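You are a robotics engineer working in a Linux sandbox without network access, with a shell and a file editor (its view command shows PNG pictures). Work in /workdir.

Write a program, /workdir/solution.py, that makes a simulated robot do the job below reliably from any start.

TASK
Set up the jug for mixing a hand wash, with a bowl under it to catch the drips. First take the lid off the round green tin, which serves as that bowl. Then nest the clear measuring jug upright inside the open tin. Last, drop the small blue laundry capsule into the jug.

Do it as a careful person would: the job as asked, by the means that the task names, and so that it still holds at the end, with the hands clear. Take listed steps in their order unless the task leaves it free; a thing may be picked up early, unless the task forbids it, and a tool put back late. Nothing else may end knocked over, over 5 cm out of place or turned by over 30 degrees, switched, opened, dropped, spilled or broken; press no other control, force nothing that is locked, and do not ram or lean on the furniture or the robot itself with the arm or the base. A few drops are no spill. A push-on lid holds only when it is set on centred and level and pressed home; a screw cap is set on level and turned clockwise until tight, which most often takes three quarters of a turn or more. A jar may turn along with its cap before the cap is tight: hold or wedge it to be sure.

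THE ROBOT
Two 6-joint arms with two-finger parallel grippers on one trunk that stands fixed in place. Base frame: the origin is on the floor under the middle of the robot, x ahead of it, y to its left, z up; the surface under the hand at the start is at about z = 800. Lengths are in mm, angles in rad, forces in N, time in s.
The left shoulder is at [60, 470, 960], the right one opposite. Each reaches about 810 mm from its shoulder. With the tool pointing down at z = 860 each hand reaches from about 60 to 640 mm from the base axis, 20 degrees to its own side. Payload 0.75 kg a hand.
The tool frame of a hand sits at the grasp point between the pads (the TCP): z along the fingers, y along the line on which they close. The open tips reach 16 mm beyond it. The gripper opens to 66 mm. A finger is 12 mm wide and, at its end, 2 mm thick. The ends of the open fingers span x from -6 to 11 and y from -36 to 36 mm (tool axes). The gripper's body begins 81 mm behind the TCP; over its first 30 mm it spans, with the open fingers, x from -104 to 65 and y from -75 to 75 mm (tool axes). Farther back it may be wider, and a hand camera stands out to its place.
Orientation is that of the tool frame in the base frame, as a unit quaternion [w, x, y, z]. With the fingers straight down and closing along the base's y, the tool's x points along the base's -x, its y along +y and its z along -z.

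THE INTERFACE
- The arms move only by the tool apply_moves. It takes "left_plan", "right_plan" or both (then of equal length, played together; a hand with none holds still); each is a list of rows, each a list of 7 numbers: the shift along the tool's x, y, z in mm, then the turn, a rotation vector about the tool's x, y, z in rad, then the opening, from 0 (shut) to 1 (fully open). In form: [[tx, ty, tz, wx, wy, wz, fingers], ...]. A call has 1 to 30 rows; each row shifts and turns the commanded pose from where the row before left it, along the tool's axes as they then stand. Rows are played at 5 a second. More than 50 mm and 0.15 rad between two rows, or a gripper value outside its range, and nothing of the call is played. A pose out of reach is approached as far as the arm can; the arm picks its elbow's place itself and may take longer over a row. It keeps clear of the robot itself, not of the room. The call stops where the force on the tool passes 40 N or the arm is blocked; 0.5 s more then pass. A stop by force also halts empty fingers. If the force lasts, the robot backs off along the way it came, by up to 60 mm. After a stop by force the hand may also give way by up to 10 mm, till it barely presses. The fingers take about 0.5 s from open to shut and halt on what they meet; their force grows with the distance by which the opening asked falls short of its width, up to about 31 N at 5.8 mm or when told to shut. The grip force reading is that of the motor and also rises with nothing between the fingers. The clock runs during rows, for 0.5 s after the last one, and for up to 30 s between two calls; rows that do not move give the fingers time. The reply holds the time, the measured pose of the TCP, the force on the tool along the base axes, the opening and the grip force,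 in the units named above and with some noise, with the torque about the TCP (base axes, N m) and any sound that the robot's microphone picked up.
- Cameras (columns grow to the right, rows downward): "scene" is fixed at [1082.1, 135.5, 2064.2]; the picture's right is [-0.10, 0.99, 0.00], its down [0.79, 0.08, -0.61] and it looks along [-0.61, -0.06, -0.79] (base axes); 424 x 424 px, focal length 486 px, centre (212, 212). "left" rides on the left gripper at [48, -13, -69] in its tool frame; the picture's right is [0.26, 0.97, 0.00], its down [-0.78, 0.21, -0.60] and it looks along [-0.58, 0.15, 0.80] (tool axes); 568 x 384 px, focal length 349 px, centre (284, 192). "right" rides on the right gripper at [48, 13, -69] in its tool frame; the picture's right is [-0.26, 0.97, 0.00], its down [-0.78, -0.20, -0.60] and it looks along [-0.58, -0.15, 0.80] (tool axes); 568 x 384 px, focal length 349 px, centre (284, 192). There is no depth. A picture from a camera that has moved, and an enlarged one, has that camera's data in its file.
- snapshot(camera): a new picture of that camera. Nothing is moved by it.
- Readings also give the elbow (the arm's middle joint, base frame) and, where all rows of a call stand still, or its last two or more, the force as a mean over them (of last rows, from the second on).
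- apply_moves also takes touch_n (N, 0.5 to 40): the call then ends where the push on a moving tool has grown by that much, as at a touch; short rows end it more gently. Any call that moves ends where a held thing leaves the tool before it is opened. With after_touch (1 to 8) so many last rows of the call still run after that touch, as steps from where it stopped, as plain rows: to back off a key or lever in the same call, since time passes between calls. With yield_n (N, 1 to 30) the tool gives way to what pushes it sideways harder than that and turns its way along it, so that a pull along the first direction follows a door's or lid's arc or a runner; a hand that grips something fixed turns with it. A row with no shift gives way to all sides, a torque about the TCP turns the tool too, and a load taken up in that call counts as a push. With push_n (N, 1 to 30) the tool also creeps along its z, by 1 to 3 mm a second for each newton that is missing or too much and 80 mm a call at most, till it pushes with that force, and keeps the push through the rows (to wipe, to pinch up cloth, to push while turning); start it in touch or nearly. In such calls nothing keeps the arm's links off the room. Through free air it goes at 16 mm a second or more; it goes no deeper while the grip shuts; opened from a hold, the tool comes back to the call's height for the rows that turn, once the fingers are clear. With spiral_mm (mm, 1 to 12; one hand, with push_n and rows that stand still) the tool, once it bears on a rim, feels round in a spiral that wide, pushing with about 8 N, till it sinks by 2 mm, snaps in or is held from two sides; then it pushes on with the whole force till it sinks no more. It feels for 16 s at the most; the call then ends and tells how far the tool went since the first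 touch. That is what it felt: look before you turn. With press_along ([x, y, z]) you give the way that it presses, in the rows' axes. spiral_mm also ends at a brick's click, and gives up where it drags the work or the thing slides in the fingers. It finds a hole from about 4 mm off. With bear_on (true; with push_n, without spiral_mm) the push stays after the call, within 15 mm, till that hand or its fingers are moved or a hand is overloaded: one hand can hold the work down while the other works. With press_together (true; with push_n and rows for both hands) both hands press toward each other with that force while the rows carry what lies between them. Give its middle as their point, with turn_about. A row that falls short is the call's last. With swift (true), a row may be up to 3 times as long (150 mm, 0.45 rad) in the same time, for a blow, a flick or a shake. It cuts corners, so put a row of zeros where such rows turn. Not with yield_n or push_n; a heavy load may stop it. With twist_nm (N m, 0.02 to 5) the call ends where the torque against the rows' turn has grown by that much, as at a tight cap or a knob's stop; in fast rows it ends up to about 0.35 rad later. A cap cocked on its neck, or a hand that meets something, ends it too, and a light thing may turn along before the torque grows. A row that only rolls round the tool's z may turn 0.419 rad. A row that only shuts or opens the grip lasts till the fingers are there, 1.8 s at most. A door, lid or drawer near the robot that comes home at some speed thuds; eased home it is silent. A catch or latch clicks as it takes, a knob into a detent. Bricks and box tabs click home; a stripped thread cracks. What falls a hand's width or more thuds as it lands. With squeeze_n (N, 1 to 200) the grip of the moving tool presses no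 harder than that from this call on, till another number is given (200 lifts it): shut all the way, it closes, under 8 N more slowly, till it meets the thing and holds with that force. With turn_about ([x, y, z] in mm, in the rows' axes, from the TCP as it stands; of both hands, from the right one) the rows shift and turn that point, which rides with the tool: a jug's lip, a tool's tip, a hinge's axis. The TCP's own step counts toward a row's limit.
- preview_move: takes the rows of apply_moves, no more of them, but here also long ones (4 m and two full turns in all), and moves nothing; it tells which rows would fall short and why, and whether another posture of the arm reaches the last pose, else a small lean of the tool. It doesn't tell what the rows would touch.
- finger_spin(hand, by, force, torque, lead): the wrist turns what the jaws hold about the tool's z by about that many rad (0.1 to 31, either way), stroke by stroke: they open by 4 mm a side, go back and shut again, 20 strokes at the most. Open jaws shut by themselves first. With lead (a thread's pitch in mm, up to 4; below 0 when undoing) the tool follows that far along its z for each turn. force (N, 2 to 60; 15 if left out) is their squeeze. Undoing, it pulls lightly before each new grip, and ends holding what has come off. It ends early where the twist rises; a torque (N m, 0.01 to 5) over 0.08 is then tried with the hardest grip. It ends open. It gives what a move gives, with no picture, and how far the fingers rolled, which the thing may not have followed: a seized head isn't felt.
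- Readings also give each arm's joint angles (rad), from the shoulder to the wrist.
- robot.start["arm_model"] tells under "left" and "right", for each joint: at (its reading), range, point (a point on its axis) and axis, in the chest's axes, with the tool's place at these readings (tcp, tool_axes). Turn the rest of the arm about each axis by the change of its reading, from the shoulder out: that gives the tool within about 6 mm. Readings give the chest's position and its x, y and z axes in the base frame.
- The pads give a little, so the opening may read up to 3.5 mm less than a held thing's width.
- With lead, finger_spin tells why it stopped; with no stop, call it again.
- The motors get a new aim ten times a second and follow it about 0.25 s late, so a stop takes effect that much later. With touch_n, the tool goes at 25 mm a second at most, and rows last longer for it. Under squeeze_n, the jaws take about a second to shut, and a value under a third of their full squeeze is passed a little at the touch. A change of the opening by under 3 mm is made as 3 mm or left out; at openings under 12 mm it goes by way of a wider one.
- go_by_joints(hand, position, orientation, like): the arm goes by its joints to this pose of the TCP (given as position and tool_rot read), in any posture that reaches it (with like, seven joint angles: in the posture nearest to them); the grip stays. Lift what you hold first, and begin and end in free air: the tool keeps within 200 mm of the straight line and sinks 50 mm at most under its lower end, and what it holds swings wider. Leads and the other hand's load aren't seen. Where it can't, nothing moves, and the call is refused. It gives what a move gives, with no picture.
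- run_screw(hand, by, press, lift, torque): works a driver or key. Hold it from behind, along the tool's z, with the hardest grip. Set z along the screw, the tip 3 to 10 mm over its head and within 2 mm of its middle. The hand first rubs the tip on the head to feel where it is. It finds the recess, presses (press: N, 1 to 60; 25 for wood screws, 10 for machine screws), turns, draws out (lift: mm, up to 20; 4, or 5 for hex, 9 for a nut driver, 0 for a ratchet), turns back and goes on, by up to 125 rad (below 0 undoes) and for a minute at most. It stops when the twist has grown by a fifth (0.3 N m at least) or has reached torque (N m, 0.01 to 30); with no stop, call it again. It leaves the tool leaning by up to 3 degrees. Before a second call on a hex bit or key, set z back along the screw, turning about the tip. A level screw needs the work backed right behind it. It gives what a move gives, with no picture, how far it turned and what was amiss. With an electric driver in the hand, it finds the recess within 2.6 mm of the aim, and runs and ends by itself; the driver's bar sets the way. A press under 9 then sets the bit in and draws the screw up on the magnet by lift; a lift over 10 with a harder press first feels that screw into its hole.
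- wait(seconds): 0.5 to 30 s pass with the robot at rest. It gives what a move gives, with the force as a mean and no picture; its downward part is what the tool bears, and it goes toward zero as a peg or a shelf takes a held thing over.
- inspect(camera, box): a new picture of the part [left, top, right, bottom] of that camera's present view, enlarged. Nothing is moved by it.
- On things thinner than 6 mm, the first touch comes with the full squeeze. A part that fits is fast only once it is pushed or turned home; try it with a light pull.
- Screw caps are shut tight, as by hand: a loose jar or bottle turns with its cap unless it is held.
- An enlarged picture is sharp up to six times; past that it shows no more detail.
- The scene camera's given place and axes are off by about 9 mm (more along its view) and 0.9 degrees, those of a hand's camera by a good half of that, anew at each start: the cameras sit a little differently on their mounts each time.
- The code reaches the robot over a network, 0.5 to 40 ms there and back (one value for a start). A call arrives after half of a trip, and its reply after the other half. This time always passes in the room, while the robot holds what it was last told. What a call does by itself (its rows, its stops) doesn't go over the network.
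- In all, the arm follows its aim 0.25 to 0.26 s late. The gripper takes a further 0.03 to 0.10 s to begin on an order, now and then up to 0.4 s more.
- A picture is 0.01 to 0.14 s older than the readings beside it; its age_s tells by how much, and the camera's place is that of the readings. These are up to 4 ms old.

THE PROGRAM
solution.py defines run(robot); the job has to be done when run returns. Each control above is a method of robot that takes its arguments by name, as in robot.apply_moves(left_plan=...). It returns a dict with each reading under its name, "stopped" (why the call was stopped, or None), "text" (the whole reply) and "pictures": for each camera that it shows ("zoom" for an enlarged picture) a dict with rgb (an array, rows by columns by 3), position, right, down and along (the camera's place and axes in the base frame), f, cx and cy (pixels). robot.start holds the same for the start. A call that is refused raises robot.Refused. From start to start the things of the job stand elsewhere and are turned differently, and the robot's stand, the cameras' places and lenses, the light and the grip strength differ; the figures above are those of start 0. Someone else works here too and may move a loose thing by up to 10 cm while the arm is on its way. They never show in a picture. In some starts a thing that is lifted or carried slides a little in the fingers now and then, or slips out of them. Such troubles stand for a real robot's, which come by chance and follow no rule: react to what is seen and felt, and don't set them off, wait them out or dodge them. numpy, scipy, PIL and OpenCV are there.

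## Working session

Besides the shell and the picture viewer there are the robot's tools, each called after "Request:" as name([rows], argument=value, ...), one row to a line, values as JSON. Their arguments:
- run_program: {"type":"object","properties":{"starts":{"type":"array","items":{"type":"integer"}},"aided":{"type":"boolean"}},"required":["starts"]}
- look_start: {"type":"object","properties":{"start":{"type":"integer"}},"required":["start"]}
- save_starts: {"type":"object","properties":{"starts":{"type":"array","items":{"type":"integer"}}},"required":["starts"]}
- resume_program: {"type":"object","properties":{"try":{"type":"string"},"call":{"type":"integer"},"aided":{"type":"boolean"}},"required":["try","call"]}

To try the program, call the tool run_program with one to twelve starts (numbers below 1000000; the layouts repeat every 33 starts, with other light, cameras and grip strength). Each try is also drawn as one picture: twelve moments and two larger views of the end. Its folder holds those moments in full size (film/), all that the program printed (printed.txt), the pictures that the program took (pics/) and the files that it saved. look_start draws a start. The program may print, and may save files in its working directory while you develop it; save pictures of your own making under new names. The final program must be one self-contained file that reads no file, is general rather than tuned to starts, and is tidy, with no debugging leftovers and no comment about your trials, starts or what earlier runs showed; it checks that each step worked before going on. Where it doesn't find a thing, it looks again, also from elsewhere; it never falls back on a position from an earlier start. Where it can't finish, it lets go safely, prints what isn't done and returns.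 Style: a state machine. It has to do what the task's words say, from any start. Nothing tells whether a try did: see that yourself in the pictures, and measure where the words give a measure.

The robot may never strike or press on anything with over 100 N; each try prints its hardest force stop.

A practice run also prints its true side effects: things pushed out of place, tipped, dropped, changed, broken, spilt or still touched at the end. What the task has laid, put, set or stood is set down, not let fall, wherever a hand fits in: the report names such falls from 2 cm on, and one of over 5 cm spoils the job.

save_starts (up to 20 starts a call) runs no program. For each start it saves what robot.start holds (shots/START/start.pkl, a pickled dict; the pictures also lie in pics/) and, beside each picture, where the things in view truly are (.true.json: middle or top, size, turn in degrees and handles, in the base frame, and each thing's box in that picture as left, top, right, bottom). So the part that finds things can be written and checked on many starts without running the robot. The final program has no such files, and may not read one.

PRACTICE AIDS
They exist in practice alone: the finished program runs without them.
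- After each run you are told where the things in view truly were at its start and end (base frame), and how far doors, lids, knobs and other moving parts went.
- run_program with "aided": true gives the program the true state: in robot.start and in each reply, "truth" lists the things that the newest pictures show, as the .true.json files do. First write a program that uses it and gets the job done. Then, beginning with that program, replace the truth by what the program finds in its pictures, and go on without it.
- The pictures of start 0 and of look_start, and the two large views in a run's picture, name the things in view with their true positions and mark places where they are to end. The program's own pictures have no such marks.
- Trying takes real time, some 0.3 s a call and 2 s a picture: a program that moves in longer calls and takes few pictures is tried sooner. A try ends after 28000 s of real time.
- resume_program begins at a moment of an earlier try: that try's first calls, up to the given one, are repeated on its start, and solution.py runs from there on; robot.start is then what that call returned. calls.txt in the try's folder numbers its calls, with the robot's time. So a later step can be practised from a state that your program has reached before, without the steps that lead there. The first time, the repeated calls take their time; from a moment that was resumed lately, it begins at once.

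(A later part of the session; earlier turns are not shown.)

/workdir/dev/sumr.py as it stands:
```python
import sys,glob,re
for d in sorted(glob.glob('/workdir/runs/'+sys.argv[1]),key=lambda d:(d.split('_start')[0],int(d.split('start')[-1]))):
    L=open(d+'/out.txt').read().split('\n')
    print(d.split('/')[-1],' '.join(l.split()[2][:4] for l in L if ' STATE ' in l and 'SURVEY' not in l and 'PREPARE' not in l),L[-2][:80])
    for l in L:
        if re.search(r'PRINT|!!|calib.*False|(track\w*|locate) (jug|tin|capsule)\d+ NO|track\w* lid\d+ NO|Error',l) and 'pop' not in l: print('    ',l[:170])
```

Request:
run_program(starts=[0,1], aided=true)

```text
start 0: the program ran to its end; ended at 1023 s after 642 calls; force stops 0; side effects: none; picture: runs/012_start0/film.png
truly, at the start (base frame, mm): mending tin middle [370.0, -344.0, 830.0], turned -90.0 degrees; measuring jug middle [317.0, -125.0, 872.0], turned 135.0 degrees; laundry capsule middle [485.0, -98.0, 809.0], turned 50.0 degrees; lid middle [370.0, -344.0, 863.0], turned -90.0 degrees; reflector strip middle [570.0, 460.0, 800.0], its own corners [[563.0, 531.0, 800.0], [553.0, 391.0, 800.0], [577.0, 389.0, 800.0], [587.0, 529.0, 800.0]], 100% lying open; chevron reflector middle [554.0, -430.0, 800.0], its own corners [[527.0, -392.0, 800.0], [527.0, -468.0, 800.0], [590.0, -430.0, 800.0], [590.0, -430.0, 800.0]], 100% lying open
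truly, at the end (base frame, mm): mending tin middle [370.0, -345.0, 830.0], turned -90.0 degrees; measuring jug middle [361.0, -330.0, 876.0], turned 137.0 degrees; laundry capsule middle [377.0, -337.0, 829.0], turned 2.0 degrees; lid middle [371.0, -543.0, 817.0], turned -91.0 degrees; pressing cloth middle [463.0, 699.0, 801.0], its own corners [[296.0, 816.0, 801.0], [299.0, 592.0, 801.0], [619.0, 591.0, 801.0], [616.0, 815.0, 801.0]], 100% lying open
SURVEY: the capsule is nowhere to be seen
SURVEY: the capsule is nowhere to be seen
SURVEY: the capsule is nowhere to be seen
SURVEY: the capsule is nowhere to be seen
SURVEY: the capsule is nowhere to be seen
SURVEY: the capsule is nowhere to be seen
SURVEY: the capsule is nowhere to be seen
SURVEY: the capsule is nowhere to be seen
SURVEY: the capsule is nowhere to be seen
SURVEY: the capsule is nowhere to be seen
SURVEY: the capsule is nowhere to be seen
SURVEY: the capsule is nowhere to be seen
SURVEY: the capsule is nowhere to be seen
SURVEY: the capsule is nowhere to be seen
Not done: drop the capsule into the jug.

start 1: the program ran to its end; ended at 1201 s after 698 calls; force stops 2, the hardest at 40 N; side effects: none; picture: runs/012_start1/film.png
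truly, at the start (base frame, mm): mending tin middle [448.0, -130.0, 830.0], turned -90.0 degrees; measuring jug middle [305.0, 120.0, 872.0], turned -154.0 degrees; laundry capsule middle [458.0, -9.0, 809.0], turned 27.0 degrees; lid middle [448.0, -130.0, 863.0], turned -90.0 degrees
truly, at the end (base frame, mm): mending tin middle [449.0, -127.0, 830.0], turned -91.0 degrees; measuring jug middle [436.0, -134.0, 876.0], turned -155.0 degrees; laundry capsule middle [475.0, -32.0, 809.0], turned 5.0 degrees; lid middle [351.0, -292.0, 817.0], turned -82.0 degrees; lint roller middle [260.0, -750.0, 826.0], turned -78.0 degrees; dial middle [520.0, -690.0, 848.0], turned to 0.0 degrees (shut 0.0, open 355.0); ruler middle [360.0, -750.0, 801.0], turned -94.0 degrees; pencil middle [420.0, -730.0, 804.0], turned -81.0 degrees; chevron reflector middle [504.0, -380.0, 800.0], its own corners [[477.0, -342.0, 800.0], [477.0, -418.0, 800.0], [540.0, -380.0, 800.0], [540.0, -380.0, 800.0]], 100% lying open; kitchen timer middle [520.0, -690.0, 817.0], turned -102.0 degrees
truly, parts that move: dial turns from 0 (shut) to 355 (open) degrees: 0 at the start, 0 to 0 on the way, 0 at the end
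NEST_JUG: the jug is no longer where it was
DROP_CAPSULE: the jug is no longer where it was
DROP_CAPSULE: the jug is no longer where it was
DROP_CAPSULE: the jug is no longer where it was
DROP_CAPSULE: the jug is no longer where it was
DROP_CAPSULE: the left arm stopped: stopped in row 4 (left hand): the force on the tool passed its limit at 40 N (the readings are from after the stop); the commanded pose is now the measured one
DROP_CAPSULE: the jug is no longer where it was
DROP_CAPSULE: the jug is no longer where it was
DROP_CAPSULE: the jug is no longer where it was
DROP_CAPSULE: the jug is no longer where it was
DROP_CAPSULE: the jug is no longer where it was
DROP_CAPSULE: the jug is no longer where it was
DROP_CAPSULE: the left arm stopped: stopped in row 1 (left hand): the force on the tool passed its limit at 40 N (the readings are from after the stop); the commanded pose is now the measured one
Not done: drop the capsule into the jug.
```

```bash
cd /workdir && ls runs | tail -3; python3 dev/sumr.py '01[1-2]*'
```

```text
010_start4
012_start0
012_start1
012_start0 OPEN NEST DROP RECO RECO RECO RECO RECO RECO RECO RECO RECO RECO RECO RECO RECO RECO WITH 642 END t=1023
     108   !! ['heard: thud']
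     118  #42 locate capsule0 NO 0.16/0.69 [ 382.9 -443.8  793.2] tilt 0.0 yaw 100 err [   5.9 -106.8  -14.8] 0.5s
     122  #43 locate capsule0 NO 0.44/1.00 [ 370.5 -338.1  799.1] tilt 0.0 yaw 24 err [-6.5 -1.1 -8.9] 0.5s
     124  #44 locate capsule0 NO 0.42/0.69 [ 376.  -342.4  791.2] tilt 0.0 yaw 24 err [ -1.   -5.4 -16.8] 0.5s
     126  #45 locate capsule0 NO 0.86/0.22 [ 383.  -319.7  811.6] tilt 0.0 yaw 64 err [ 6.  17.3  3.6] 0.5s
     128  #46 locate capsule0 NO 0.46/1.00 [ 380.5 -333.1  800.3] tilt 0.1 yaw 24 err [ 3.5  3.9 -7.7] 0.5s
     130  #47 locate capsule0 NO 0.04/1.00 [ 651.7 -513.3  812.1] tilt 0.0 yaw 59 err [ 274.7 -176.3    4.1] 0.5s
     132  #48 locate capsule0 NO 0.00/1.00 [ 467.3 -101.   811.3] tilt 0.0 yaw 23 err [ 90.3 236.    3.3] 0.5s
     134  #49 locate capsule0 NO 0.00/1.00 [ 502.2 -164.9  811.2] tilt 0.0 yaw 37 err [125.2 172.1   3.2] 0.4s
     136  #50 locate capsule0 NO 0.00/1.00 [441.9  25.7 793. ] tilt 0.0 yaw 68 err [ 64.9 362.7 -15. ] 0.5s
     138  #51 locate capsule0 NO 0.00/1.00 [449.9  25.1 792.8] tilt 0.0 yaw 82 err [ 72.9 362.1 -15.2] 0.5s
     141  #52 locate capsule0 NO 0.00/1.00 [347.6 338.2 802. ] tilt 0.0 yaw 142 err [-29.4 675.2  -6. ] 0.4s
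     143  #53 locate capsule0 NO 0.00/0.69 [508.7 163.3 811.2] tilt 0.0 yaw 172 err [131.7 500.3   3.2] 0.5s
     145  #54 locate capsule0 NO 0.00/0.53 [364.4 347.7 811. ] tilt 0.0 yaw 7 err [-12.6 684.7   3. ] 0.4s
     147  #55 locate capsule0 NO 0.00/0.31 [380.4 461.1 802. ] tilt 0.0 yaw 37 err [  3.4 798.1  -6. ] 0.5s
     147 PRINT SURVEY: the capsule is nowhere to be seen
     156  #60 locate capsule0 NO 0.44/1.00 [ 369.6 -338.9  799.4] tilt 0.0 yaw 23 err [-7.4 -1.9 -8.6] 0.4s
     160  #61 locate capsule0 NO 0.44/1.00 [ 369.6 -339.5  798.4] tilt 0.0 yaw 24 err [-7.4 -2.5 -9.6] 0.5s
     162  #62 locate capsule0 NO 0.42/0.69 [ 375.  -343.9  791.4] tilt 0.0 yaw 25 err [ -2.   -6.9 -16.6] 0.5s
     164  #63 locate capsule0 NO 0.85/0.22 [ 379.8 -321.9  811.9] tilt 0.0 yaw 66 err [ 2.8 15.1  3.9] 0.5s
     166  #64 locate capsule0 NO 0.45/1.00 [ 379.7 -334.   803.2] tilt 0.1 yaw 25 err [ 2.7  3.  -4.8] 0.5s
     168  #65 locate capsule0 NO 0.04/1.00 [ 648.3 -512.1  811.9] tilt 0.0 yaw 59 err [ 271.3 -175.1    3.9] 0.5s
     170  #66 locate capsule0 NO 0.00/1.00 [ 448.3 -114.4  792.9] tilt 0.0 yaw 23 err [ 71.3 222.6 -15.1] 0.4s
     172  #67 locate capsule0 NO 0.00/1.00 [ 495.8 -152.8  792.8] tilt 0.0 yaw 53 err [118.8 184.2 -15.2] 0.5s
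     174  #68 locate capsule0 NO 0.00/1.00 [425.4  47.7 792.9] tilt 0.0 yaw 173 err [ 48.4 384.7 -15.1] 0.4s
     176  #69 locate capsule0 NO 0.00/1.00 [438.1  52.7 792.9] tilt 0.0 yaw 128 err [ 61.1 389.7 -15.1] 0.4s
     179  #70 locate capsule0 NO 0.00/1.00 [353.1 337.3 793. ] tilt 0.0 yaw 23 err [-23.9 674.3 -15. ] 0.4s
     181  #71 locate capsule0 NO 0.00/0.94 [518.1 166.4 793. ] tilt 0.0 yaw 142 err [141.1 503.4 -15. ] 0.4s
     183  #72 locate capsule0 NO 0.00/0.78 [347.4 351.5 792.9] tilt 0.0 yaw 53 err [-29.6 688.5 -15.1] 0.4s
     185  #73 locate capsule0 NO 0.00/0.44 [379.8 457.1 793. ] tilt 0.0 yaw 112 err [  2.8 794.1 -15. ] 0.4s
     185 PRINT SURVEY: the capsule is nowhere to be seen
     194  #78 locate capsule0 NO 0.44/1.00 [ 369.4 -338.4  799.1] tilt 0.0 yaw 24 err [-7.6 -1.4 -8.9] 0.4s
     198  #79 locate capsule0 NO 0.44/1.00 [ 369.8 -338.6  800. ] tilt 0.0 yaw 25 err [-7.2 -1.6 -8. ] 0.4s
     200  #80 locate capsule0 NO 0.42/0.69 [ 373.9 -341.7  800.2] tilt 0.0 yaw 24 err [-3.1 -4.7 -7.8] 0.4s
     202  #81 locate capsule0 NO 0.89/0.22 [ 378.5 -320.3  810.9] tilt 0.0 yaw 76 err [ 1.5 16.7  2.9] 0.4s
     204  #82 locate capsule0 NO 0.46/1.00 [ 380.4 -333.9  801.7] tilt 0.1 yaw 25 err [ 3.4  3.1 -6.3] 0.4s
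     206  #83 locate capsule0 NO 0.04/1.00 [ 649.8 -512.1  811.9] tilt 0.0 yaw 62 err [ 272.8 -175.1    3.9] 0.4s
     208  #84 locate capsule0 NO 0.00/1.00 [ 442.4 -109.7  792.8] tilt 0.0 yaw 8 err [ 65.4 227.3 -15.2] 0.4s
     210  #85 locate capsule0 NO 0.01/1.00 [ 466.8 -219.1  802.4] tilt 0.0 yaw 143 err [ 89.8 117.9  -5.6] 0.4s
     212  #86 locate capsule0 NO 0.00/1.00 [435.4  12.8 811.2] tilt 0.0 yaw 157 err [ 58.4 349.8   3.2] 0.4s
     214  #87 locate capsule0 NO 0.01/1.00 [457.2  23.4 793.1] tilt 0.0 yaw 82 err [ 80.2 360.4 -14.9] 0.4s
     217  #88 locate capsule0 NO 0.00/1.00 [326.  358.8 793. ] tilt 0.0 yaw 157 err [-51.  695.8 -15. ] 0.4s
     219  #89 locate capsule0 NO 0.00/0.94 [535.5 166.4 802. ] tilt 0.0 yaw 52 err [158.5 503.4  -6. ] 0.4s
     221  #90 locate capsule0 NO 0.00/0.53 [366.7 349.1 811. ] tilt 0.0 yaw 172 err [-10.3 686.1   3. ] 0.4s
     223  #91 locate capsule0 NO 0.00/0.31 [379.5 462.3 802. ] tilt 0.0 yaw 98 err [  2.5 799.3  -6. ] 0.4s
     223 PRINT SURVEY: the capsule is nowhere to be seen
     232  #96 locate capsule0 NO 0.44/1.00 [ 369.8 -338.2  801.8] tilt 0.0 yaw 24 err [-7.2 -1.2 -6.2] 0.4s
     236  #97 locate capsule0 NO 0.44/1.00 [ 369.8 -338.   800.1] tilt 0.0 yaw 23 err [-7.2 -1.  -7.9] 0.4s
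     238  #98 locate capsule0 NO 0.43/0.66 [ 375.7 -343.1  791.1] tilt 0.0 yaw 25 err [ -1.3  -6.1 -16.9] 0.4s
     240  #99 locate capsule0 NO 0.91/0.16 [ 382.9 -319.2  812.8] tilt 0.0 yaw 59 err [ 5.9 17.8  4.8] 0.4s
     242  #100 locate capsule0 NO 0.45/1.00 [ 380.8 -334.2  800.2] tilt 0.1 yaw 25 err [ 3.8  2.8 -7.8] 0.4s
     244  #101 locate capsule0 NO 0.03/1.00 [ 652.9 -512.9  811.8] tilt 0.0 yaw 60 err [ 275.9 -175.9    3.8] 0.4s
     246  #102 locate capsule0 NO 0.00/1.00 [ 447.9 -114.1  792.8] tilt 0.0 yaw 112 err [ 70.9 222.9 -15.2] 0.4s
     248  #103 locate capsule0 NO 0.01/1.00 [ 510.  -190.3  793. ] tilt 0.0 yaw 83 err [133.  146.7 -15. ] 0.4s
     250  #104 locate capsule0 NO 0.00/1.00 [431.9  48.2 792.9] tilt 0.0 yaw 128 err [ 54.9 385.2 -15.1] 0.4s
     252  #105 locate capsule0 NO 0.00/1.00 [453.4  23.5 802. ] tilt 0.0 yaw 82 err [ 76.4 360.5  -6. ] 0.4s
     255  #106 locate capsule0 NO 0.00/1.00 [348.6 351.1 793. ] tilt 0.0 yaw 52 err [-28.4 688.1 -15. ] 0.4s
     257  #107 locate capsule0 NO 0.00/0.72 [531.  164.2 811. ] tilt 0.0 yaw 82 err [154.  501.2   3. ] 0.4s
     259  #108 locate capsule0 NO 0.00/0.56 [356.5 344.1 793. ] tilt 0.0 yaw 68 err [-20.5 681.1 -15. ] 0.4s
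     261  #109 locate capsule0 NO 0.00/0.66 [552.2 352.7 802. ] tilt 0.0 yaw 127 err [175.2 689.7  -6. ] 0.4s
     261 PRINT SURVEY: the capsule is nowhere to be seen
     270  #114 locate capsule0 NO 0.44/1.00 [ 370.2 -337.9  801.5] tilt 0.0 yaw 24 err [-6.8 -0.9 -6.5] 0.4s
     274  #115 locate capsule0 NO 0.44/1.00 [ 369.7 -338.   799.8] tilt 0.0 yaw 24 err [-7.3 -1.  -8.2] 0.4s
     276  #116 locate capsule0 NO 0.44/0.66 [ 375.8 -341.5  792.7] tilt 0.0 yaw 24 err [ -1.2  -4.5 -15.3] 0.4s
     278  #117 locate capsule0 NO 0.90/0.16 [ 378.7 -320.7  812. ] tilt 0.0 yaw 150 err [ 1.7 16.3  4. ] 0.4s
     280  #118 locate capsule0 NO 0.46/1.00 [ 381.6 -333.7  801.9] tilt 0.1 yaw 25 err [ 4.6  3.3 -6.1] 0.4s
     282  #119 locate capsule0 NO 0.04/1.00 [ 651.9 -511.8  812.1] tilt 0.0 yaw 60 err [ 274.9 -174.8    4.1] 0.4s
     284  #120 locate capsule0 NO 0.00/1.00 [462.  -84.1 811.1] tilt 0.0 yaw 8 err [ 85.  252.9   3.1] 0.4s
     286  #121 locate capsule0 NO 0.00/1.00 [ 468.5 -223.1  802.1] tilt 0.0 yaw 157 err [ 91.5 113.9  -5.9] 0.4s
     288  #122 locate capsule0 NO 0.00/1.00 [433.7  30.1 810.9] tilt 0.0 yaw 22 err [ 56.7 367.1   2.9] 0.4s
     290  #123 locate capsule0 NO 0.00/1.00 [526.6 -40.4 811.1] tilt 0.0 yaw 127 err [149.6 296.6   3.1] 0.4s
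     293  #124 locate capsule0 NO 0.00/1.00 [322.2 348.1 802. ] tilt 0.0 yaw 7 err [-54.8 685.1  -6. ] 0.4s
     295  #125 locate capsule0 NO 0.00/0.47 [516.5 152.4 811.2] tilt 0.0 yaw 128 err [139.5 489.4   3.2] 0.4s
     297  #126 locate capsule0 NO 0.00/0.66 [331.5 345.5 802. ] tilt 0.0 yaw 7 err [-45.5 682.5  -6. ] 0.4s
     299  #127 locate capsule0 NO 0.00/0.59 [541.6 348.2 811. ] tilt 0.0 yaw 22 err [164.6 685.2   3. ] 0.4s
     299 PRINT SURVEY: the capsule is nowhere to be seen
     308  #132 locate capsule0 NO 0.16/0.72 [ 378.6 -442.3  802.2] tilt 0.0 yaw 99 err [   1.6 -105.3   -5.8] 0.4s
     312  #133 locate capsule0 NO 0.44/1.00 [ 389.7 -330.   799.9] tilt 0.0 yaw 24 err [12.7  7.  -8.1] 0.4s
     314  #134 locate capsule0 NO 0.42/0.69 [ 372.3 -341.3  809.4] tilt 0.0 yaw 24 err [-4.7 -4.3  1.4] 0.4s
     316  #135 locate capsule0 NO 0.89/0.22 [ 375.8 -321.5  811.1] tilt 0.1 yaw 157 err [-1.2 15.5  3.1] 0.4s
     318  #136 locate capsule0 NO 0.45/1.00 [ 380.4 -335.6  802.1] tilt 0.1 yaw 25 err [ 3.4  1.4 -5.9] 0.4s
     320  #137 locate capsule0 NO 0.03/1.00 [ 649.4 -509.9  811.8] tilt 0.0 yaw 56 err [ 272.4 -172.9    3.8] 0.4s
     322  #138 locate capsule0 NO 0.00/1.00 [465.7 -85.8 811.2] tilt 0.0 yaw 98 err [ 88.7 251.2   3.2] 0.4s
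     324  #139 locate capsule0 NO 0.00/1.00 [ 447.7 -206.3  792.9] tilt 0.0 yaw 143 err [ 70.7 130.7 -15.1] 0.4s
     326  #140 locate capsule0 NO 0.00/1.00 [430.4  44.4 793. ] tilt 0.0 yaw 23 err [ 53.4 381.4 -15. ] 0.4s
     328  #141 locate capsule0 NO 0.00/1.00 [483.7  13.8 802.2] tilt 0.0 yaw 158 err [106.7 350.8  -5.8] 0.4s
     331  #142 locate capsule0 NO 0.00/1.00 [351.2 341.4 793. ] tilt 0.0 yaw 53 err [-25.8 678.4 -15. ] 0.4s
     333  #143 locate capsule0 NO 0.00/0.97 [517.6 168.4 811.1] tilt 0.0 yaw 158 err [140.6 505.4   3.1] 0.4s
     335  #144 locate capsule0 NO 0.00/0.47 [354.4 342.6 811.1] tilt 0.0 yaw 127 err [-22.6 679.6   3.1] 0.4s
     337  #145 locate capsule0 NO 0.00/0.56 [534.6 345.2 811. ] tilt 0.0 yaw 22 err [157.6 682.2   3. ] 0.4s
     337 PRINT SURVEY: the capsule is nowhere to be seen
     346  #150 locate capsule0 NO 0.14/0.66 [ 378.  -445.2  793.3] tilt 0.0 yaw 107 err [   1.  -108.2  -14.7] 0.4s
     350  #151 locate capsule0 NO 0.44/1.00 [ 369.7 -338.5  800.5] tilt 0.0 yaw 24 err [-7.3 -1.5 -7.5] 0.4s
     352  #152 locate capsule0 NO 0.42/0.72 [ 375.7 -342.2  792. ] tilt 0.1 yaw 25 err [ -1.3  -5.2 -16. ] 0.4s
     354  #153 locate capsule0 NO 0.85/0.16 [ 379.3 -319.8  812.8] tilt 0.0 yaw 148 err [ 2.3 17.2  4.8] 0.4s
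     356  #154 locate capsule0 NO 0.45/1.00 [ 377.8 -336.5  799.6] tilt 0.0 yaw 25 err [ 0.8  0.5 -8.4] 0.4s
     358  #155 locate capsule0 NO 0.03/1.00 [ 652.4 -512.4  812.3] tilt 0.0 yaw 60 err [ 275.4 -175.4    4.3] 0.4s
     360  #156 locate capsule0 NO 0.00/1.00 [ 440.3 -110.9  801.5] tilt 0.0 yaw 8 err [ 63.3 226.1  -6.5] 0.4s
     362  #157 locate capsule0 NO 0.00/1.00 [ 479.  -199.4  811. ] tilt 0.0 yaw 173 err [102.  137.6   3. ] 0.4s
     364  #158 locate capsule0 NO 0.00/1.00 [431.1  44.  793. ] tilt 0.0 yaw 37 err [ 54.1 381.  -15. ] 0.4s
     366  #159 locate capsule0 NO 0.00/1.00 [561.5 -10.4 793.1] tilt 0.0 yaw 68 err [184.5 326.6 -14.9] 0.4s
     369  #160 locate capsule0 NO 0.00/1.00 [319.6 332.9 802. ] tilt 0.0 yaw 68 err [-57.4 669.9  -6. ] 0.4s
     371  #161 locate capsule0 NO 0.00/0.69 [506.9 157.5 793.1] tilt 0.0 yaw 7 err [129.9 494.5 -14.9] 0.4s
     373  #162 locate capsule0 NO 0.00/1.00 [337.1 380.7 811. ] tilt 0.0 yaw 172 err [-39.9 717.7   3. ] 0.4s
     375  #163 locate capsule0 NO 0.00/0.66 [384.6 442.7 793. ] tilt 0.0 yaw 22 err [  7.6 779.7 -15. ] 0.5s
     375 PRINT SURVEY: the capsule is nowhere to be seen
     384  #168 locate capsule0 NO 0.44/1.00 [ 390.8 -328.7  800.6] tilt 0.0 yaw 24 err [13.8  8.3 -7.4] 0.5s
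     388  #169 locate capsule0 NO 0.44/1.00 [ 370.5 -338.4  798. ] tilt 0.0 yaw 25 err [ -6.5  -1.4 -10. ] 0.5s
     390  #170 locate capsule0 NO 0.42/0.66 [ 375.9 -341.7  791.6] tilt 0.0 yaw 25 err [ -1.1  -4.7 -16.4] 0.5s
     392  #171 locate capsule0 NO 0.91/0.19 [ 375.8 -321.3  812.2] tilt 0.0 yaw 159 err [-1.2 15.7  4.2] 0.5s
     394  #172 locate capsule0 NO 0.46/1.00 [ 381.4 -334.9  800.2] tilt 0.1 yaw 25 err [ 4.4  2.1 -7.8] 0.5s
     396  #173 locate capsule0 NO 0.03/1.00 [ 652.1 -512.2  812.3] tilt 0.0 yaw 66 err [ 275.1 -175.2    4.3] 0.5s
     398  #174 locate capsule0 NO 0.00/1.00 [474.3 -94.2 793.6] tilt 0.0 yaw 68 err [ 97.3 242.8 -14.4] 0.5s
     400  #175 locate capsule0 NO 0.00/1.00 [ 472.6 -220.1  810.9] tilt 0.0 yaw 157 err [ 95.6 116.9   2.9] 0.5s
     402  #176 locate capsule0 NO 0.00/1.00 [442.4  33.5 793. ] tilt 0.0 yaw 38 err [ 65.4 370.5 -15. ] 0.5s
     404  #177 locate capsule0 NO 0.00/1.00 [450.6  22.5 793. ] tilt 0.0 yaw 68 err [ 73.6 359.5 -15. ] 0.5s
     407  #178 locate capsule0 NO 0.00/1.00 [322.8 348.1 793. ] tilt 0.0 yaw 143 err [-54.2 685.1 -15. ] 0.5s
     409  #179 locate capsule0 NO 0.00/1.00 [583.  180.1 802.1] tilt 0.0 yaw 82 err [206.  517.1  -5.9] 0.5s
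     411  #180 locate capsule0 NO 0.00/0.72 [344.9 357.  810.9] tilt 0.0 yaw 83 err [-32.1 694.    2.9] 0.4s
     413  #181 locate capsule0 NO 0.00/0.84 [527.  349.9 793.1] tilt 0.0 yaw 37 err [150.  686.9 -14.9] 0.5s
     413 PRINT SURVEY: the capsule is nowhere to be seen
     422  #186 locate capsule0 NO 0.44/1.00 [ 370.  -338.1  801.4] tilt 0.0 yaw 25 err [-7.  -1.1 -6.6] 0.4s
     426  #187 locate capsule0 NO 0.44/1.00 [ 370.3 -338.   799.9] tilt 0.0 yaw 25 err [-6.7 -1.  -8.1] 0.5s
     428  #188 locate capsule0 NO 0.42/0.69 [ 376.4 -341.5  791.2] tilt 0.0 yaw 25 err [ -0.6  -4.5 -16.8] 0.4s
     430  #189 locate capsule0 NO 0.91/0.16 [ 377.9 -320.6  812.5] tilt 0.0 yaw 74 err [ 0.9 16.4  4.5] 0.4s
     432  #190 locate capsule0 NO 0.46/1.00 [ 382.7 -334.2  801.7] tilt 0.2 yaw 26 err [ 5.7  2.8 -6.3] 0.5s
     434  #191 locate capsule0 NO 0.04/0.97 [ 652.3 -511.4  811.8] tilt 0.0 yaw 60 err [ 275.3 -174.4    3.8] 0.5s
     436  #192 locate capsule0 NO 0.00/1.00 [467.3 -88.7 811.9] tilt 0.0 yaw 23 err [ 90.3 248.3   3.9] 0.5s
     438  #193 locate capsule0 NO 0.00/1.00 [ 485.4 -202.7  810.8] tilt 0.0 yaw 143 err [108.4 134.3   2.8] 0.5s
     440  #194 locate capsule0 NO 0.00/1.00 [442.3  29.  811. ] tilt 0.0 yaw 67 err [ 65.3 366.    3. ] 0.4s
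     442  #195 locate capsule0 NO 0.00/1.00 [457.2 -22.7 793.1] tilt 0.0 yaw 157 err [ 80.2 314.3 -14.9] 0.5s
     445  #196 locate capsule0 NO 0.00/1.00 [339.  321.2 793. ] tilt 0.0 yaw 83 err [-38.  658.2 -15. ] 0.5s
     447  #197 locate capsule0 NO 0.00/0.81 [515.4 158.8 792.9] tilt 0.0 yaw 23 err [138.4 495.8 -15.1] 0.5s
     449  #198 locate capsule0 NO 0.00/0.75 [356.7 360.8 811.1] tilt 0.0 yaw 37 err [-20.3 697.8   3.1] 0.5s
     451  #199 locate capsule0 NO 0.00/1.00 [624.4 410.7 810.9] tilt 0.0 yaw 7 err [247.4 747.7   2.9] 0.5s
     451 PRINT SURVEY: the capsule is nowhere to be seen
     460  #204 locate capsule0 NO 0.44/1.00 [ 369.2 -337.7  800.6] tilt 0.0 yaw 25 err [-7.8 -0.7 -7.4] 0.4s
     464  #205 locate capsule0 NO 0.44/1.00 [ 369.8 -338.4  800.5] tilt 0.0 yaw 25 err [-7.2 -1.4 -7.5] 0.4s
     466  #206 locate capsule0 NO 0.44/0.72 [ 375.7 -342.   791. ] tilt 0.0 yaw 26 err [ -1.3  -5.  -17. ] 0.5s
     468  #207 locate capsule0 NO 0.90/0.19 [ 374.5 -321.   811.8] tilt 0.0 yaw 159 err [-2.5 16.   3.8] 0.5s
     470  #208 locate capsule0 NO 0.45/1.00 [ 381.9 -335.4  801.1] tilt 0.1 yaw 26 err [ 4.9  1.6 -6.9] 0.5s
     472  #209 locate capsule0 NO 0.04/1.00 [ 652.3 -511.   812. ] tilt 0.0 yaw 58 err [ 275.3 -174.     4. ] 0.5s
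     474  #210 locate capsule0 NO 0.00/1.00 [ 433.7 -172.2  811. ] tilt 0.0 yaw 7 err [ 56.7 164.8   3. ] 0.5s
     476  #211 locate capsule0 NO 0.00/1.00 [ 465.6 -218.3  811. ] tilt 0.0 yaw 53 err [ 88.6 118.7   3. ] 0.5s
     478  #212 locate capsule0 NO 0.00/1.00 [439.1  29.2 811.1] tilt 0.0 yaw 37 err [ 62.1 366.2   3.1] 0.5s
     480  #213 locate capsule0 NO 0.00/1.00 [500.6  23.7 802. ] tilt 0.0 yaw 172 err [123.6 360.7  -6. ] 0.4s
     483  #214 locate capsule0 NO 0.00/1.00 [353.7 344.7 793. ] tilt 0.0 yaw 173 err [-23.3 681.7 -15. ] 0.5s
     485  #215 locate capsule0 NO 0.00/0.75 [513.9 159.4 792.9] tilt 0.0 yaw 143 err [136.9 496.4 -15.1] 0.5s
     487  #216 locate capsule0 NO 0.00/0.59 [359.1 352.8 811.3] tilt 0.0 yaw 23 err [-17.9 689.8   3.3] 0.5s
     489  #217 locate capsule0 NO 0.00/0.56 [548.  347.6 811.1] tilt 0.0 yaw 67 err [171.  684.6   3.1] 0.5s
     489 PRINT SURVEY: the capsule is nowhere to be seen
     498  #222 locate capsule0 NO 0.44/1.00 [ 369.6 -337.9  800.9] tilt 0.0 yaw 24 err [-7.4 -0.9 -7.1] 0.4s
     502  #223 locate capsule0 NO 0.45/1.00 [ 370.  -338.4  800.3] tilt 0.0 yaw 25 err [-7.  -1.4 -7.7] 0.4s
     504  #224 locate capsule0 NO 0.45/0.72 [ 375.8 -341.   791.8] tilt 0.0 yaw 24 err [ -1.2  -4.  -16.2] 0.5s
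     506  #225 locate capsule0 NO 0.89/0.22 [ 374.2 -320.9  811.7] tilt 0.0 yaw 161 err [-2.8 16.1  3.7] 0.4s
     508  #226 locate capsule0 NO 0.45/1.00 [ 382.6 -335.7  801.5] tilt 0.1 yaw 25 err [ 5.6  1.3 -6.5] 0.4s
     510  #227 locate capsule0 NO 0.04/1.00 [ 653.  -511.7  811.7] tilt 0.0 yaw 59 err [ 276.  -174.7    3.7] 0.4s
     512  #228 locate capsule0 NO 0.00/1.00 [ 435.6 -178.3  811.1] tilt 0.0 yaw 7 err [ 58.6 158.7   3.1] 0.5s
     514  #229 locate capsule0 NO 0.00/1.00 [ 498.7 -199.4  811.1] tilt 0.0 yaw 142 err [121.7 137.6   3.1] 0.5s
     516  #230 locate capsule0 NO 0.00/1.00 [438.7  52.2 793. ] tilt 0.0 yaw 37 err [ 61.7 389.2 -15. ] 0.5s
     518  #231 locate capsule0 NO 0.00/1.00 [470.  -19.3 792.9] tilt 0.0 yaw 112 err [ 93.  317.7 -15.1] 0.5s
     521  #232 locate capsule0 NO 0.00/1.00 [323.2 321.2 793. ] tilt 0.0 yaw 22 err [-53.8 658.2 -15. ] 0.5s
     523  #233 locate capsule0 NO 0.00/0.78 [512.7 165.2 802. ] tilt 0.0 yaw 127 err [135.7 502.2  -6. ] 0.5s
     525  #234 locate capsule0 NO 0.00/0.47 [355.3 341.7 811.1] tilt 0.0 yaw 127 err [-21.7 678.7   3.1] 0.5s
     527  #235 locate capsule0 NO 0.00/1.00 [519.9 370.3 793. ] tilt 0.0 yaw 8 err [142.9 707.3 -15. ] 0.4s
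     527 PRINT SURVEY: the capsule is nowhere to be seen
     536  #240 locate capsule0 NO 0.44/1.00 [ 370.  -337.7  801. ] tilt 0.0 yaw 25 err [-7.  -0.7 -7. ] 0.4s
     540  #241 locate capsule0 NO 0.44/1.00 [ 370.2 -338.1  799.4] tilt 0.0 yaw 25 err [-6.8 -1.1 -8.6] 0.4s
     542  #242 locate capsule0 NO 0.42/0.69 [ 376.3 -341.3  791.4] tilt 0.0 yaw 25 err [ -0.7  -4.3 -16.6] 0.5s
     544  #243 locate capsule0 NO 0.93/0.09 [ 380.  -317.5  812.7] tilt 0.0 yaw 144 err [ 3.  19.5  4.7] 0.4s
     546  #244 locate capsule0 NO 0.46/1.00 [ 383.2 -336.   800.7] tilt 0.1 yaw 25 err [ 6.2  1.  -7.3] 0.5s
     548  #245 locate capsule0 NO 0.03/1.00 [ 654.1 -512.   812. ] tilt 0.0 yaw 60 err [ 277.1 -175.     4. ] 0.5s
     550  #246 locate capsule0 NO 0.00/1.00 [445.7 -93.4 802. ] tilt 0.0 yaw 172 err [ 68.7 243.6  -6. ] 0.5s
     552  #247 locate capsule0 NO 0.01/1.00 [ 512.6 -167.7  792.7] tilt 0.0 yaw 6 err [135.6 169.3 -15.3] 0.5s
     554  #248 locate capsule0 NO 0.00/0.69 [461.6  68.9 811.1] tilt 0.0 yaw 38 err [ 84.6 405.9   3.1] 0.4s
     556  #249 locate capsule0 NO 0.00/1.00 [500.5  21.7 793. ] tilt 0.0 yaw 143 err [123.5 358.7 -15. ] 0.5s
     559  #250 locate capsule0 NO 0.00/1.00 [334.7 350.8 802. ] tilt 0.0 yaw 68 err [-42.3 687.8  -6. ] 0.4s
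     561  #251 locate capsule0 NO 0.00/0.78 [632.6 261.8 811. ] tilt 0.0 yaw 68 err [255.6 598.8   3. ] 0.5s
     563  #252 locate capsule0 NO 0.00/0.62 [367.1 347.8 793. ] tilt 0.0 yaw 173 err [ -9.9 684.8 -15. ] 0.4s
     565  #253 locate capsule0 NO 0.00/0.62 [553.4 350.8 793.1] tilt 0.0 yaw 97 err [176.4 687.8 -14.9] 0.5s
     565 PRINT SURVEY: the capsule is nowhere to be seen
     574  #258 locate capsule0 NO 0.44/1.00 [ 369.7 -337.9  802. ] tilt 0.0 yaw 24 err [-7.3 -0.9 -6. ] 0.4s
     578  #259 locate capsule0 NO 0.44/1.00 [ 370.2 -337.9  800.9] tilt 0.0 yaw 26 err [-6.8 -0.9 -7.1] 0.4s
     580  #260 locate capsule0 NO 0.44/0.66 [ 374.9 -340.1  799.9] tilt 0.0 yaw 25 err [-2.1 -3.1 -8.1] 0.5s
     582  #261 locate capsule0 NO 0.08/0.56 [ 394.3 -338.4  802.9] tilt 0.0 yaw 52 err [17.3 -1.4 -5.1] 0.4s
     584  #262 locate capsule0 NO 0.45/1.00 [ 368.4 -342.9  797.5] tilt 0.0 yaw 22 err [ -8.6  -5.9 -10.5] 0.5s
     586  #263 locate capsule0 NO 0.03/1.00 [ 649.1 -507.3  811.3] tilt 0.0 yaw 31 err [ 272.1 -170.3    3.3] 0.5s
     588  #264 locate capsule0 NO 0.00/1.00 [ 449.3 -108.9  792.8] tilt 0.0 yaw 37 err [ 72.3 228.1 -15.2] 0.4s
     590  #265 locate capsule0 NO 0.01/1.00 [ 509.  -168.4  792.9] tilt 0.0 yaw 96 err [132.  168.6 -15.1] 0.5s
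     592  #266 locate capsule0 NO 0.00/0.78 [461.5  65.4 811.1] tilt 0.0 yaw 37 err [ 84.5 402.4   3.1] 0.4s
     594  #267 locate capsule0 NO 0.00/1.00 [460.3  39.5 793. ] tilt 0.0 yaw 67 err [ 83.3 376.5 -15. ] 0.4s
     597  #268 locate capsule0 NO 0.00/1.00 [351.8 353.5 793. ] tilt 0.0 yaw 37 err [-25.2 690.5 -15. ] 0.4s
     599  #269 locate capsule0 NO 0.00/1.00 [509.1 263.2 793. ] tilt 0.0 yaw 97 err [132.1 600.2 -15. ] 0.5s
     601  #270 locate capsule0 NO 0.00/0.62 [341.2 345.1 793. ] tilt 0.0 yaw 7 err [-35.8 682.1 -15. ] 0.5s
     603  #271 locate capsule0 NO 0.00/0.62 [544.2 348.7 802. ] tilt 0.0 yaw 37 err [167.2 685.7  -6. ] 0.5s
     603 PRINT SURVEY: the capsule is nowhere to be seen
     612  #276 locate capsule0 NO 0.14/0.69 [ 385.2 -441.4  802.4] tilt 0.0 yaw 100 err [   8.2 -104.4   -5.6] 0.5s
     616  #277 locate capsule0 NO 0.44/1.00 [ 390.8 -328.8  800.1] tilt 0.0 yaw 24 err [13.8  8.2 -7.9] 0.4s
     618  #278 locate capsule0 NO 0.42/0.69 [ 377.1 -341.2  791. ] tilt 0.0 yaw 25 err [  0.1  -4.2 -17. ] 0.5s
     620  #279 locate capsule0 NO 0.93/0.12 [ 380.  -315.2  803.4] tilt 0.0 yaw 146 err [ 3.  21.8 -4.6] 0.5s
     622  #280 locate capsule0 NO 0.45/1.00 [ 383.6 -336.2  801.3] tilt 0.1 yaw 25 err [ 6.6  0.8 -6.7] 0.5s
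     624  #281 locate capsule0 NO 0.03/1.00 [ 654.6 -511.9  812.1] tilt 0.0 yaw 60 err [ 277.6 -174.9    4.1] 0.4s
     626  #282 locate capsule0 NO 0.00/1.00 [462.9 -74.2 811. ] tilt 0.0 yaw 23 err [ 85.9 262.8   3. ] 0.5s
     628  #283 locate capsule0 NO 0.00/1.00 [ 509.7 -170.9  792.9] tilt 0.0 yaw 97 err [132.7 166.1 -15.1] 0.5s
     630  #284 locate capsule0 NO 0.00/1.00 [447.   24.8 802.1] tilt 0.0 yaw 112 err [ 70.  361.8  -5.9] 0.5s
     632  #285 locate capsule0 NO 0.00/1.00 [487.9  21.4 793.1] tilt 0.0 yaw 173 err [110.9 358.4 -14.9] 0.5s
     635  #286 locate capsule0 NO 0.00/1.00 [319.1 358.5 793. ] tilt 0.0 yaw 158 err [-57.9 695.5 -15. ] 0.4s
     637  #287 locate capsule0 NO 0.00/0.47 [506.6 151.2 811.3] tilt 0.0 yaw 7 err [129.6 488.2   3.3] 0.5s
     639  #288 locate capsule0 NO 0.00/0.62 [353.7 347.8 802. ] tilt 0.0 yaw 38 err [-23.3 684.8  -6. ] 0.5s
     641  #289 locate capsule0 NO 0.00/0.59 [569.1 354.9 811.1] tilt 0.0 yaw 53 err [192.1 691.9   3.1] 0.5s
     641 PRINT SURVEY: the capsule is nowhere to be seen
     642 PRINT Not done: drop the capsule into the jug.
012_start1 OPEN NEST RECO NEST DROP RECO DROP RECO DROP RECO DROP RECO DROP RECO DROP RECO DROP RECO DROP RECO DROP RECO DROP RECO DROP RECO DROP RECO WITH 698 END t=1201
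     60  #16 track jug0 NO 0.13/0.82 [333.5 129.9 806.3] tilt 2.1 yaw -156 err [-27.   41.7   6.3] 0.5s
     60 PRINT NEST_JUG: the jug is no longer where it was
     94  #30 track_held jug0 NO 0.50/0.25 [ 473.8 -121.7  855.4] tilt 5.9 yaw -161 err [ 34.3  14.  -37.6] 1.0s
     99  #36 track_held jug0 NO 0.46/0.34 [ 488.7 -104.3  812.8] tilt 12.2 yaw -163 err [ 48.2  33.6 -44.2] 0.9s
     142  #47 track jug0 NO 0.50/0.19 [ 449.7 -116.2  800.7] tilt 0.4 yaw -156 err [ 2.1 11.6 -3.3] 0.7s
     142 PRINT DROP_CAPSULE: the jug is no longer where it was
     163  #51 locate jug0 NO 0.45/0.87 [ 446.7 -130.7  799.5] tilt 1.6 yaw -133 err [-0.9 -2.8 -4.5] 0.9s
     196  #64 track jug0 NO 0.32/0.17 [ 460.2 -159.1  821.2] tilt 1.6 yaw -156 err [ 12.6 -31.2  17.2] 0.6s
     196 PRINT DROP_CAPSULE: the jug is no longer where it was
     216  #68 locate jug0 NO 0.46/0.86 [ 446.6 -135.2  803.3] tilt 3.8 yaw -151 err [-1.  -7.4 -0.7] 0.9s
     237  #75 track jug0 NO 0.28/0.18 [ 453.1 -152.2  825.3] tilt 0.2 yaw -156 err [  5.5 -24.4  21.3] 0.6s
     237 PRINT DROP_CAPSULE: the jug is no longer where it was
     258  #79 locate jug0 NO 0.46/0.87 [ 446.5 -136.   802.8] tilt 4.1 yaw -151 err [-1.1 -8.2 -1.2] 1.0s
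     283  #88 track jug0 NO 0.27/0.17 [ 452.4 -151.4  826. ] tilt 0.7 yaw -155 err [  4.8 -23.5  22. ] 0.7s
     283 PRINT DROP_CAPSULE: the jug is no longer where it was
     304  #92 locate jug0 NO 0.47/0.87 [ 446.5 -135.5  803.9] tilt 3.8 yaw -151 err [-1.  -7.7 -0.1] 1.0s
     324   !! ['stopped in row 4 (left hand): the force on the tool passed its limit at 40 N (the readings are from after the stop); the commanded']
     324 PRINT DROP_CAPSULE: the left arm stopped: stopped in row 4 (left hand): the force on the tool passed its limit at 40 N (the readings are from after the stop); the com
     346  #102 locate jug0 NO 0.45/0.87 [ 446.1 -135.6  802.2] tilt 3.9 yaw -148 err [-1.5 -7.7 -1.8] 1.2s
     367  #109 track jug0 NO 0.35/0.16 [ 450.5 -160.9  819.9] tilt 1.6 yaw -155 err [  2.9 -33.   15.9] 0.7s
     367 PRINT DROP_CAPSULE: the jug is no longer where it was
     389  #113 locate jug0 NO 0.45/0.86 [ 446.2 -135.5  802.2] tilt 3.9 yaw -162 err [-1.4 -7.6 -1.8] 1.1s
     412  #121 track jug0 NO 0.29/0.16 [ 446.5 -160.5  823.2] tilt 0.9 yaw -155 err [ -1.1 -32.7  19.2] 0.7s
     412 PRINT DROP_CAPSULE: the jug is no longer where it was
     434  #125 locate jug0 NO 0.44/0.87 [ 445.9 -134.5  801.3] tilt 3.3 yaw -151 err [-1.7 -6.7 -2.7] 1.1s
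     473  #141 track jug0 NO 0.27/0.16 [ 447.5 -153.3  825.4] tilt 0.9 yaw -155 err [ -0.1 -25.4  21.4] 0.6s
     473 PRINT DROP_CAPSULE: the jug is no longer where it was
     495  #145 locate jug0 NO 0.45/0.87 [ 447.  -136.   802.5] tilt 4.0 yaw -151 err [-0.5 -8.1 -1.5] 1.0s
     524  #156 track jug0 NO 0.34/0.19 [ 448.2 -149.7  825.5] tilt 3.3 yaw -155 err [  0.7 -21.8  21.5] 0.6s
     524 PRINT DROP_CAPSULE: the jug is no longer where it was
     546  #160 locate jug0 NO 0.43/0.86 [ 447.1 -132.2  802.3] tilt 4.7 yaw -162 err [-0.5 -4.4 -1.7] 1.2s
     584  #175 track jug0 NO 0.39/0.15 [ 432.3 -153.   818.1] tilt 2.0 yaw -155 err [-15.2 -25.1  14.1] 0.6s
     584 PRINT DROP_CAPSULE: the jug is no longer where it was
     605  #179 locate jug0 NO 0.46/0.86 [ 447.  -136.5  802. ] tilt 4.1 yaw -150 err [-0.5 -8.6 -2. ] 1.0s
     629  #187 track jug0 NO 0.22/0.18 [ 459.9 -145.2  816.8] tilt 0.2 yaw -155 err [ 11.3 -17.1  12.8] 0.6s
     629 PRINT DROP_CAPSULE: the jug is no longer where it was
     650  #191 locate jug0 NO 0.47/0.86 [ 448.4 -138.9  801.6] tilt 4.6 yaw -151 err [ -0.3 -10.8  -2.4] 1.0s
     680   !! ['stopped in row 1 (left hand): the force on the tool passed its limit at 40 N (the readings are from after the stop); the commanded']
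     680 PRINT DROP_CAPSULE: the left arm stopped: stopped in row 1 (left hand): the force on the tool passed its limit at 40 N (the readings are from after the stop); the com
     691  #207 locate jug0 NO 0.45/0.88 [ 447.5 -137.1  802.8] tilt 3.9 yaw -151 err [-1.2 -9.  -1.2] 1.0s
     698 PRINT Not done: drop the capsule into the jug.
```

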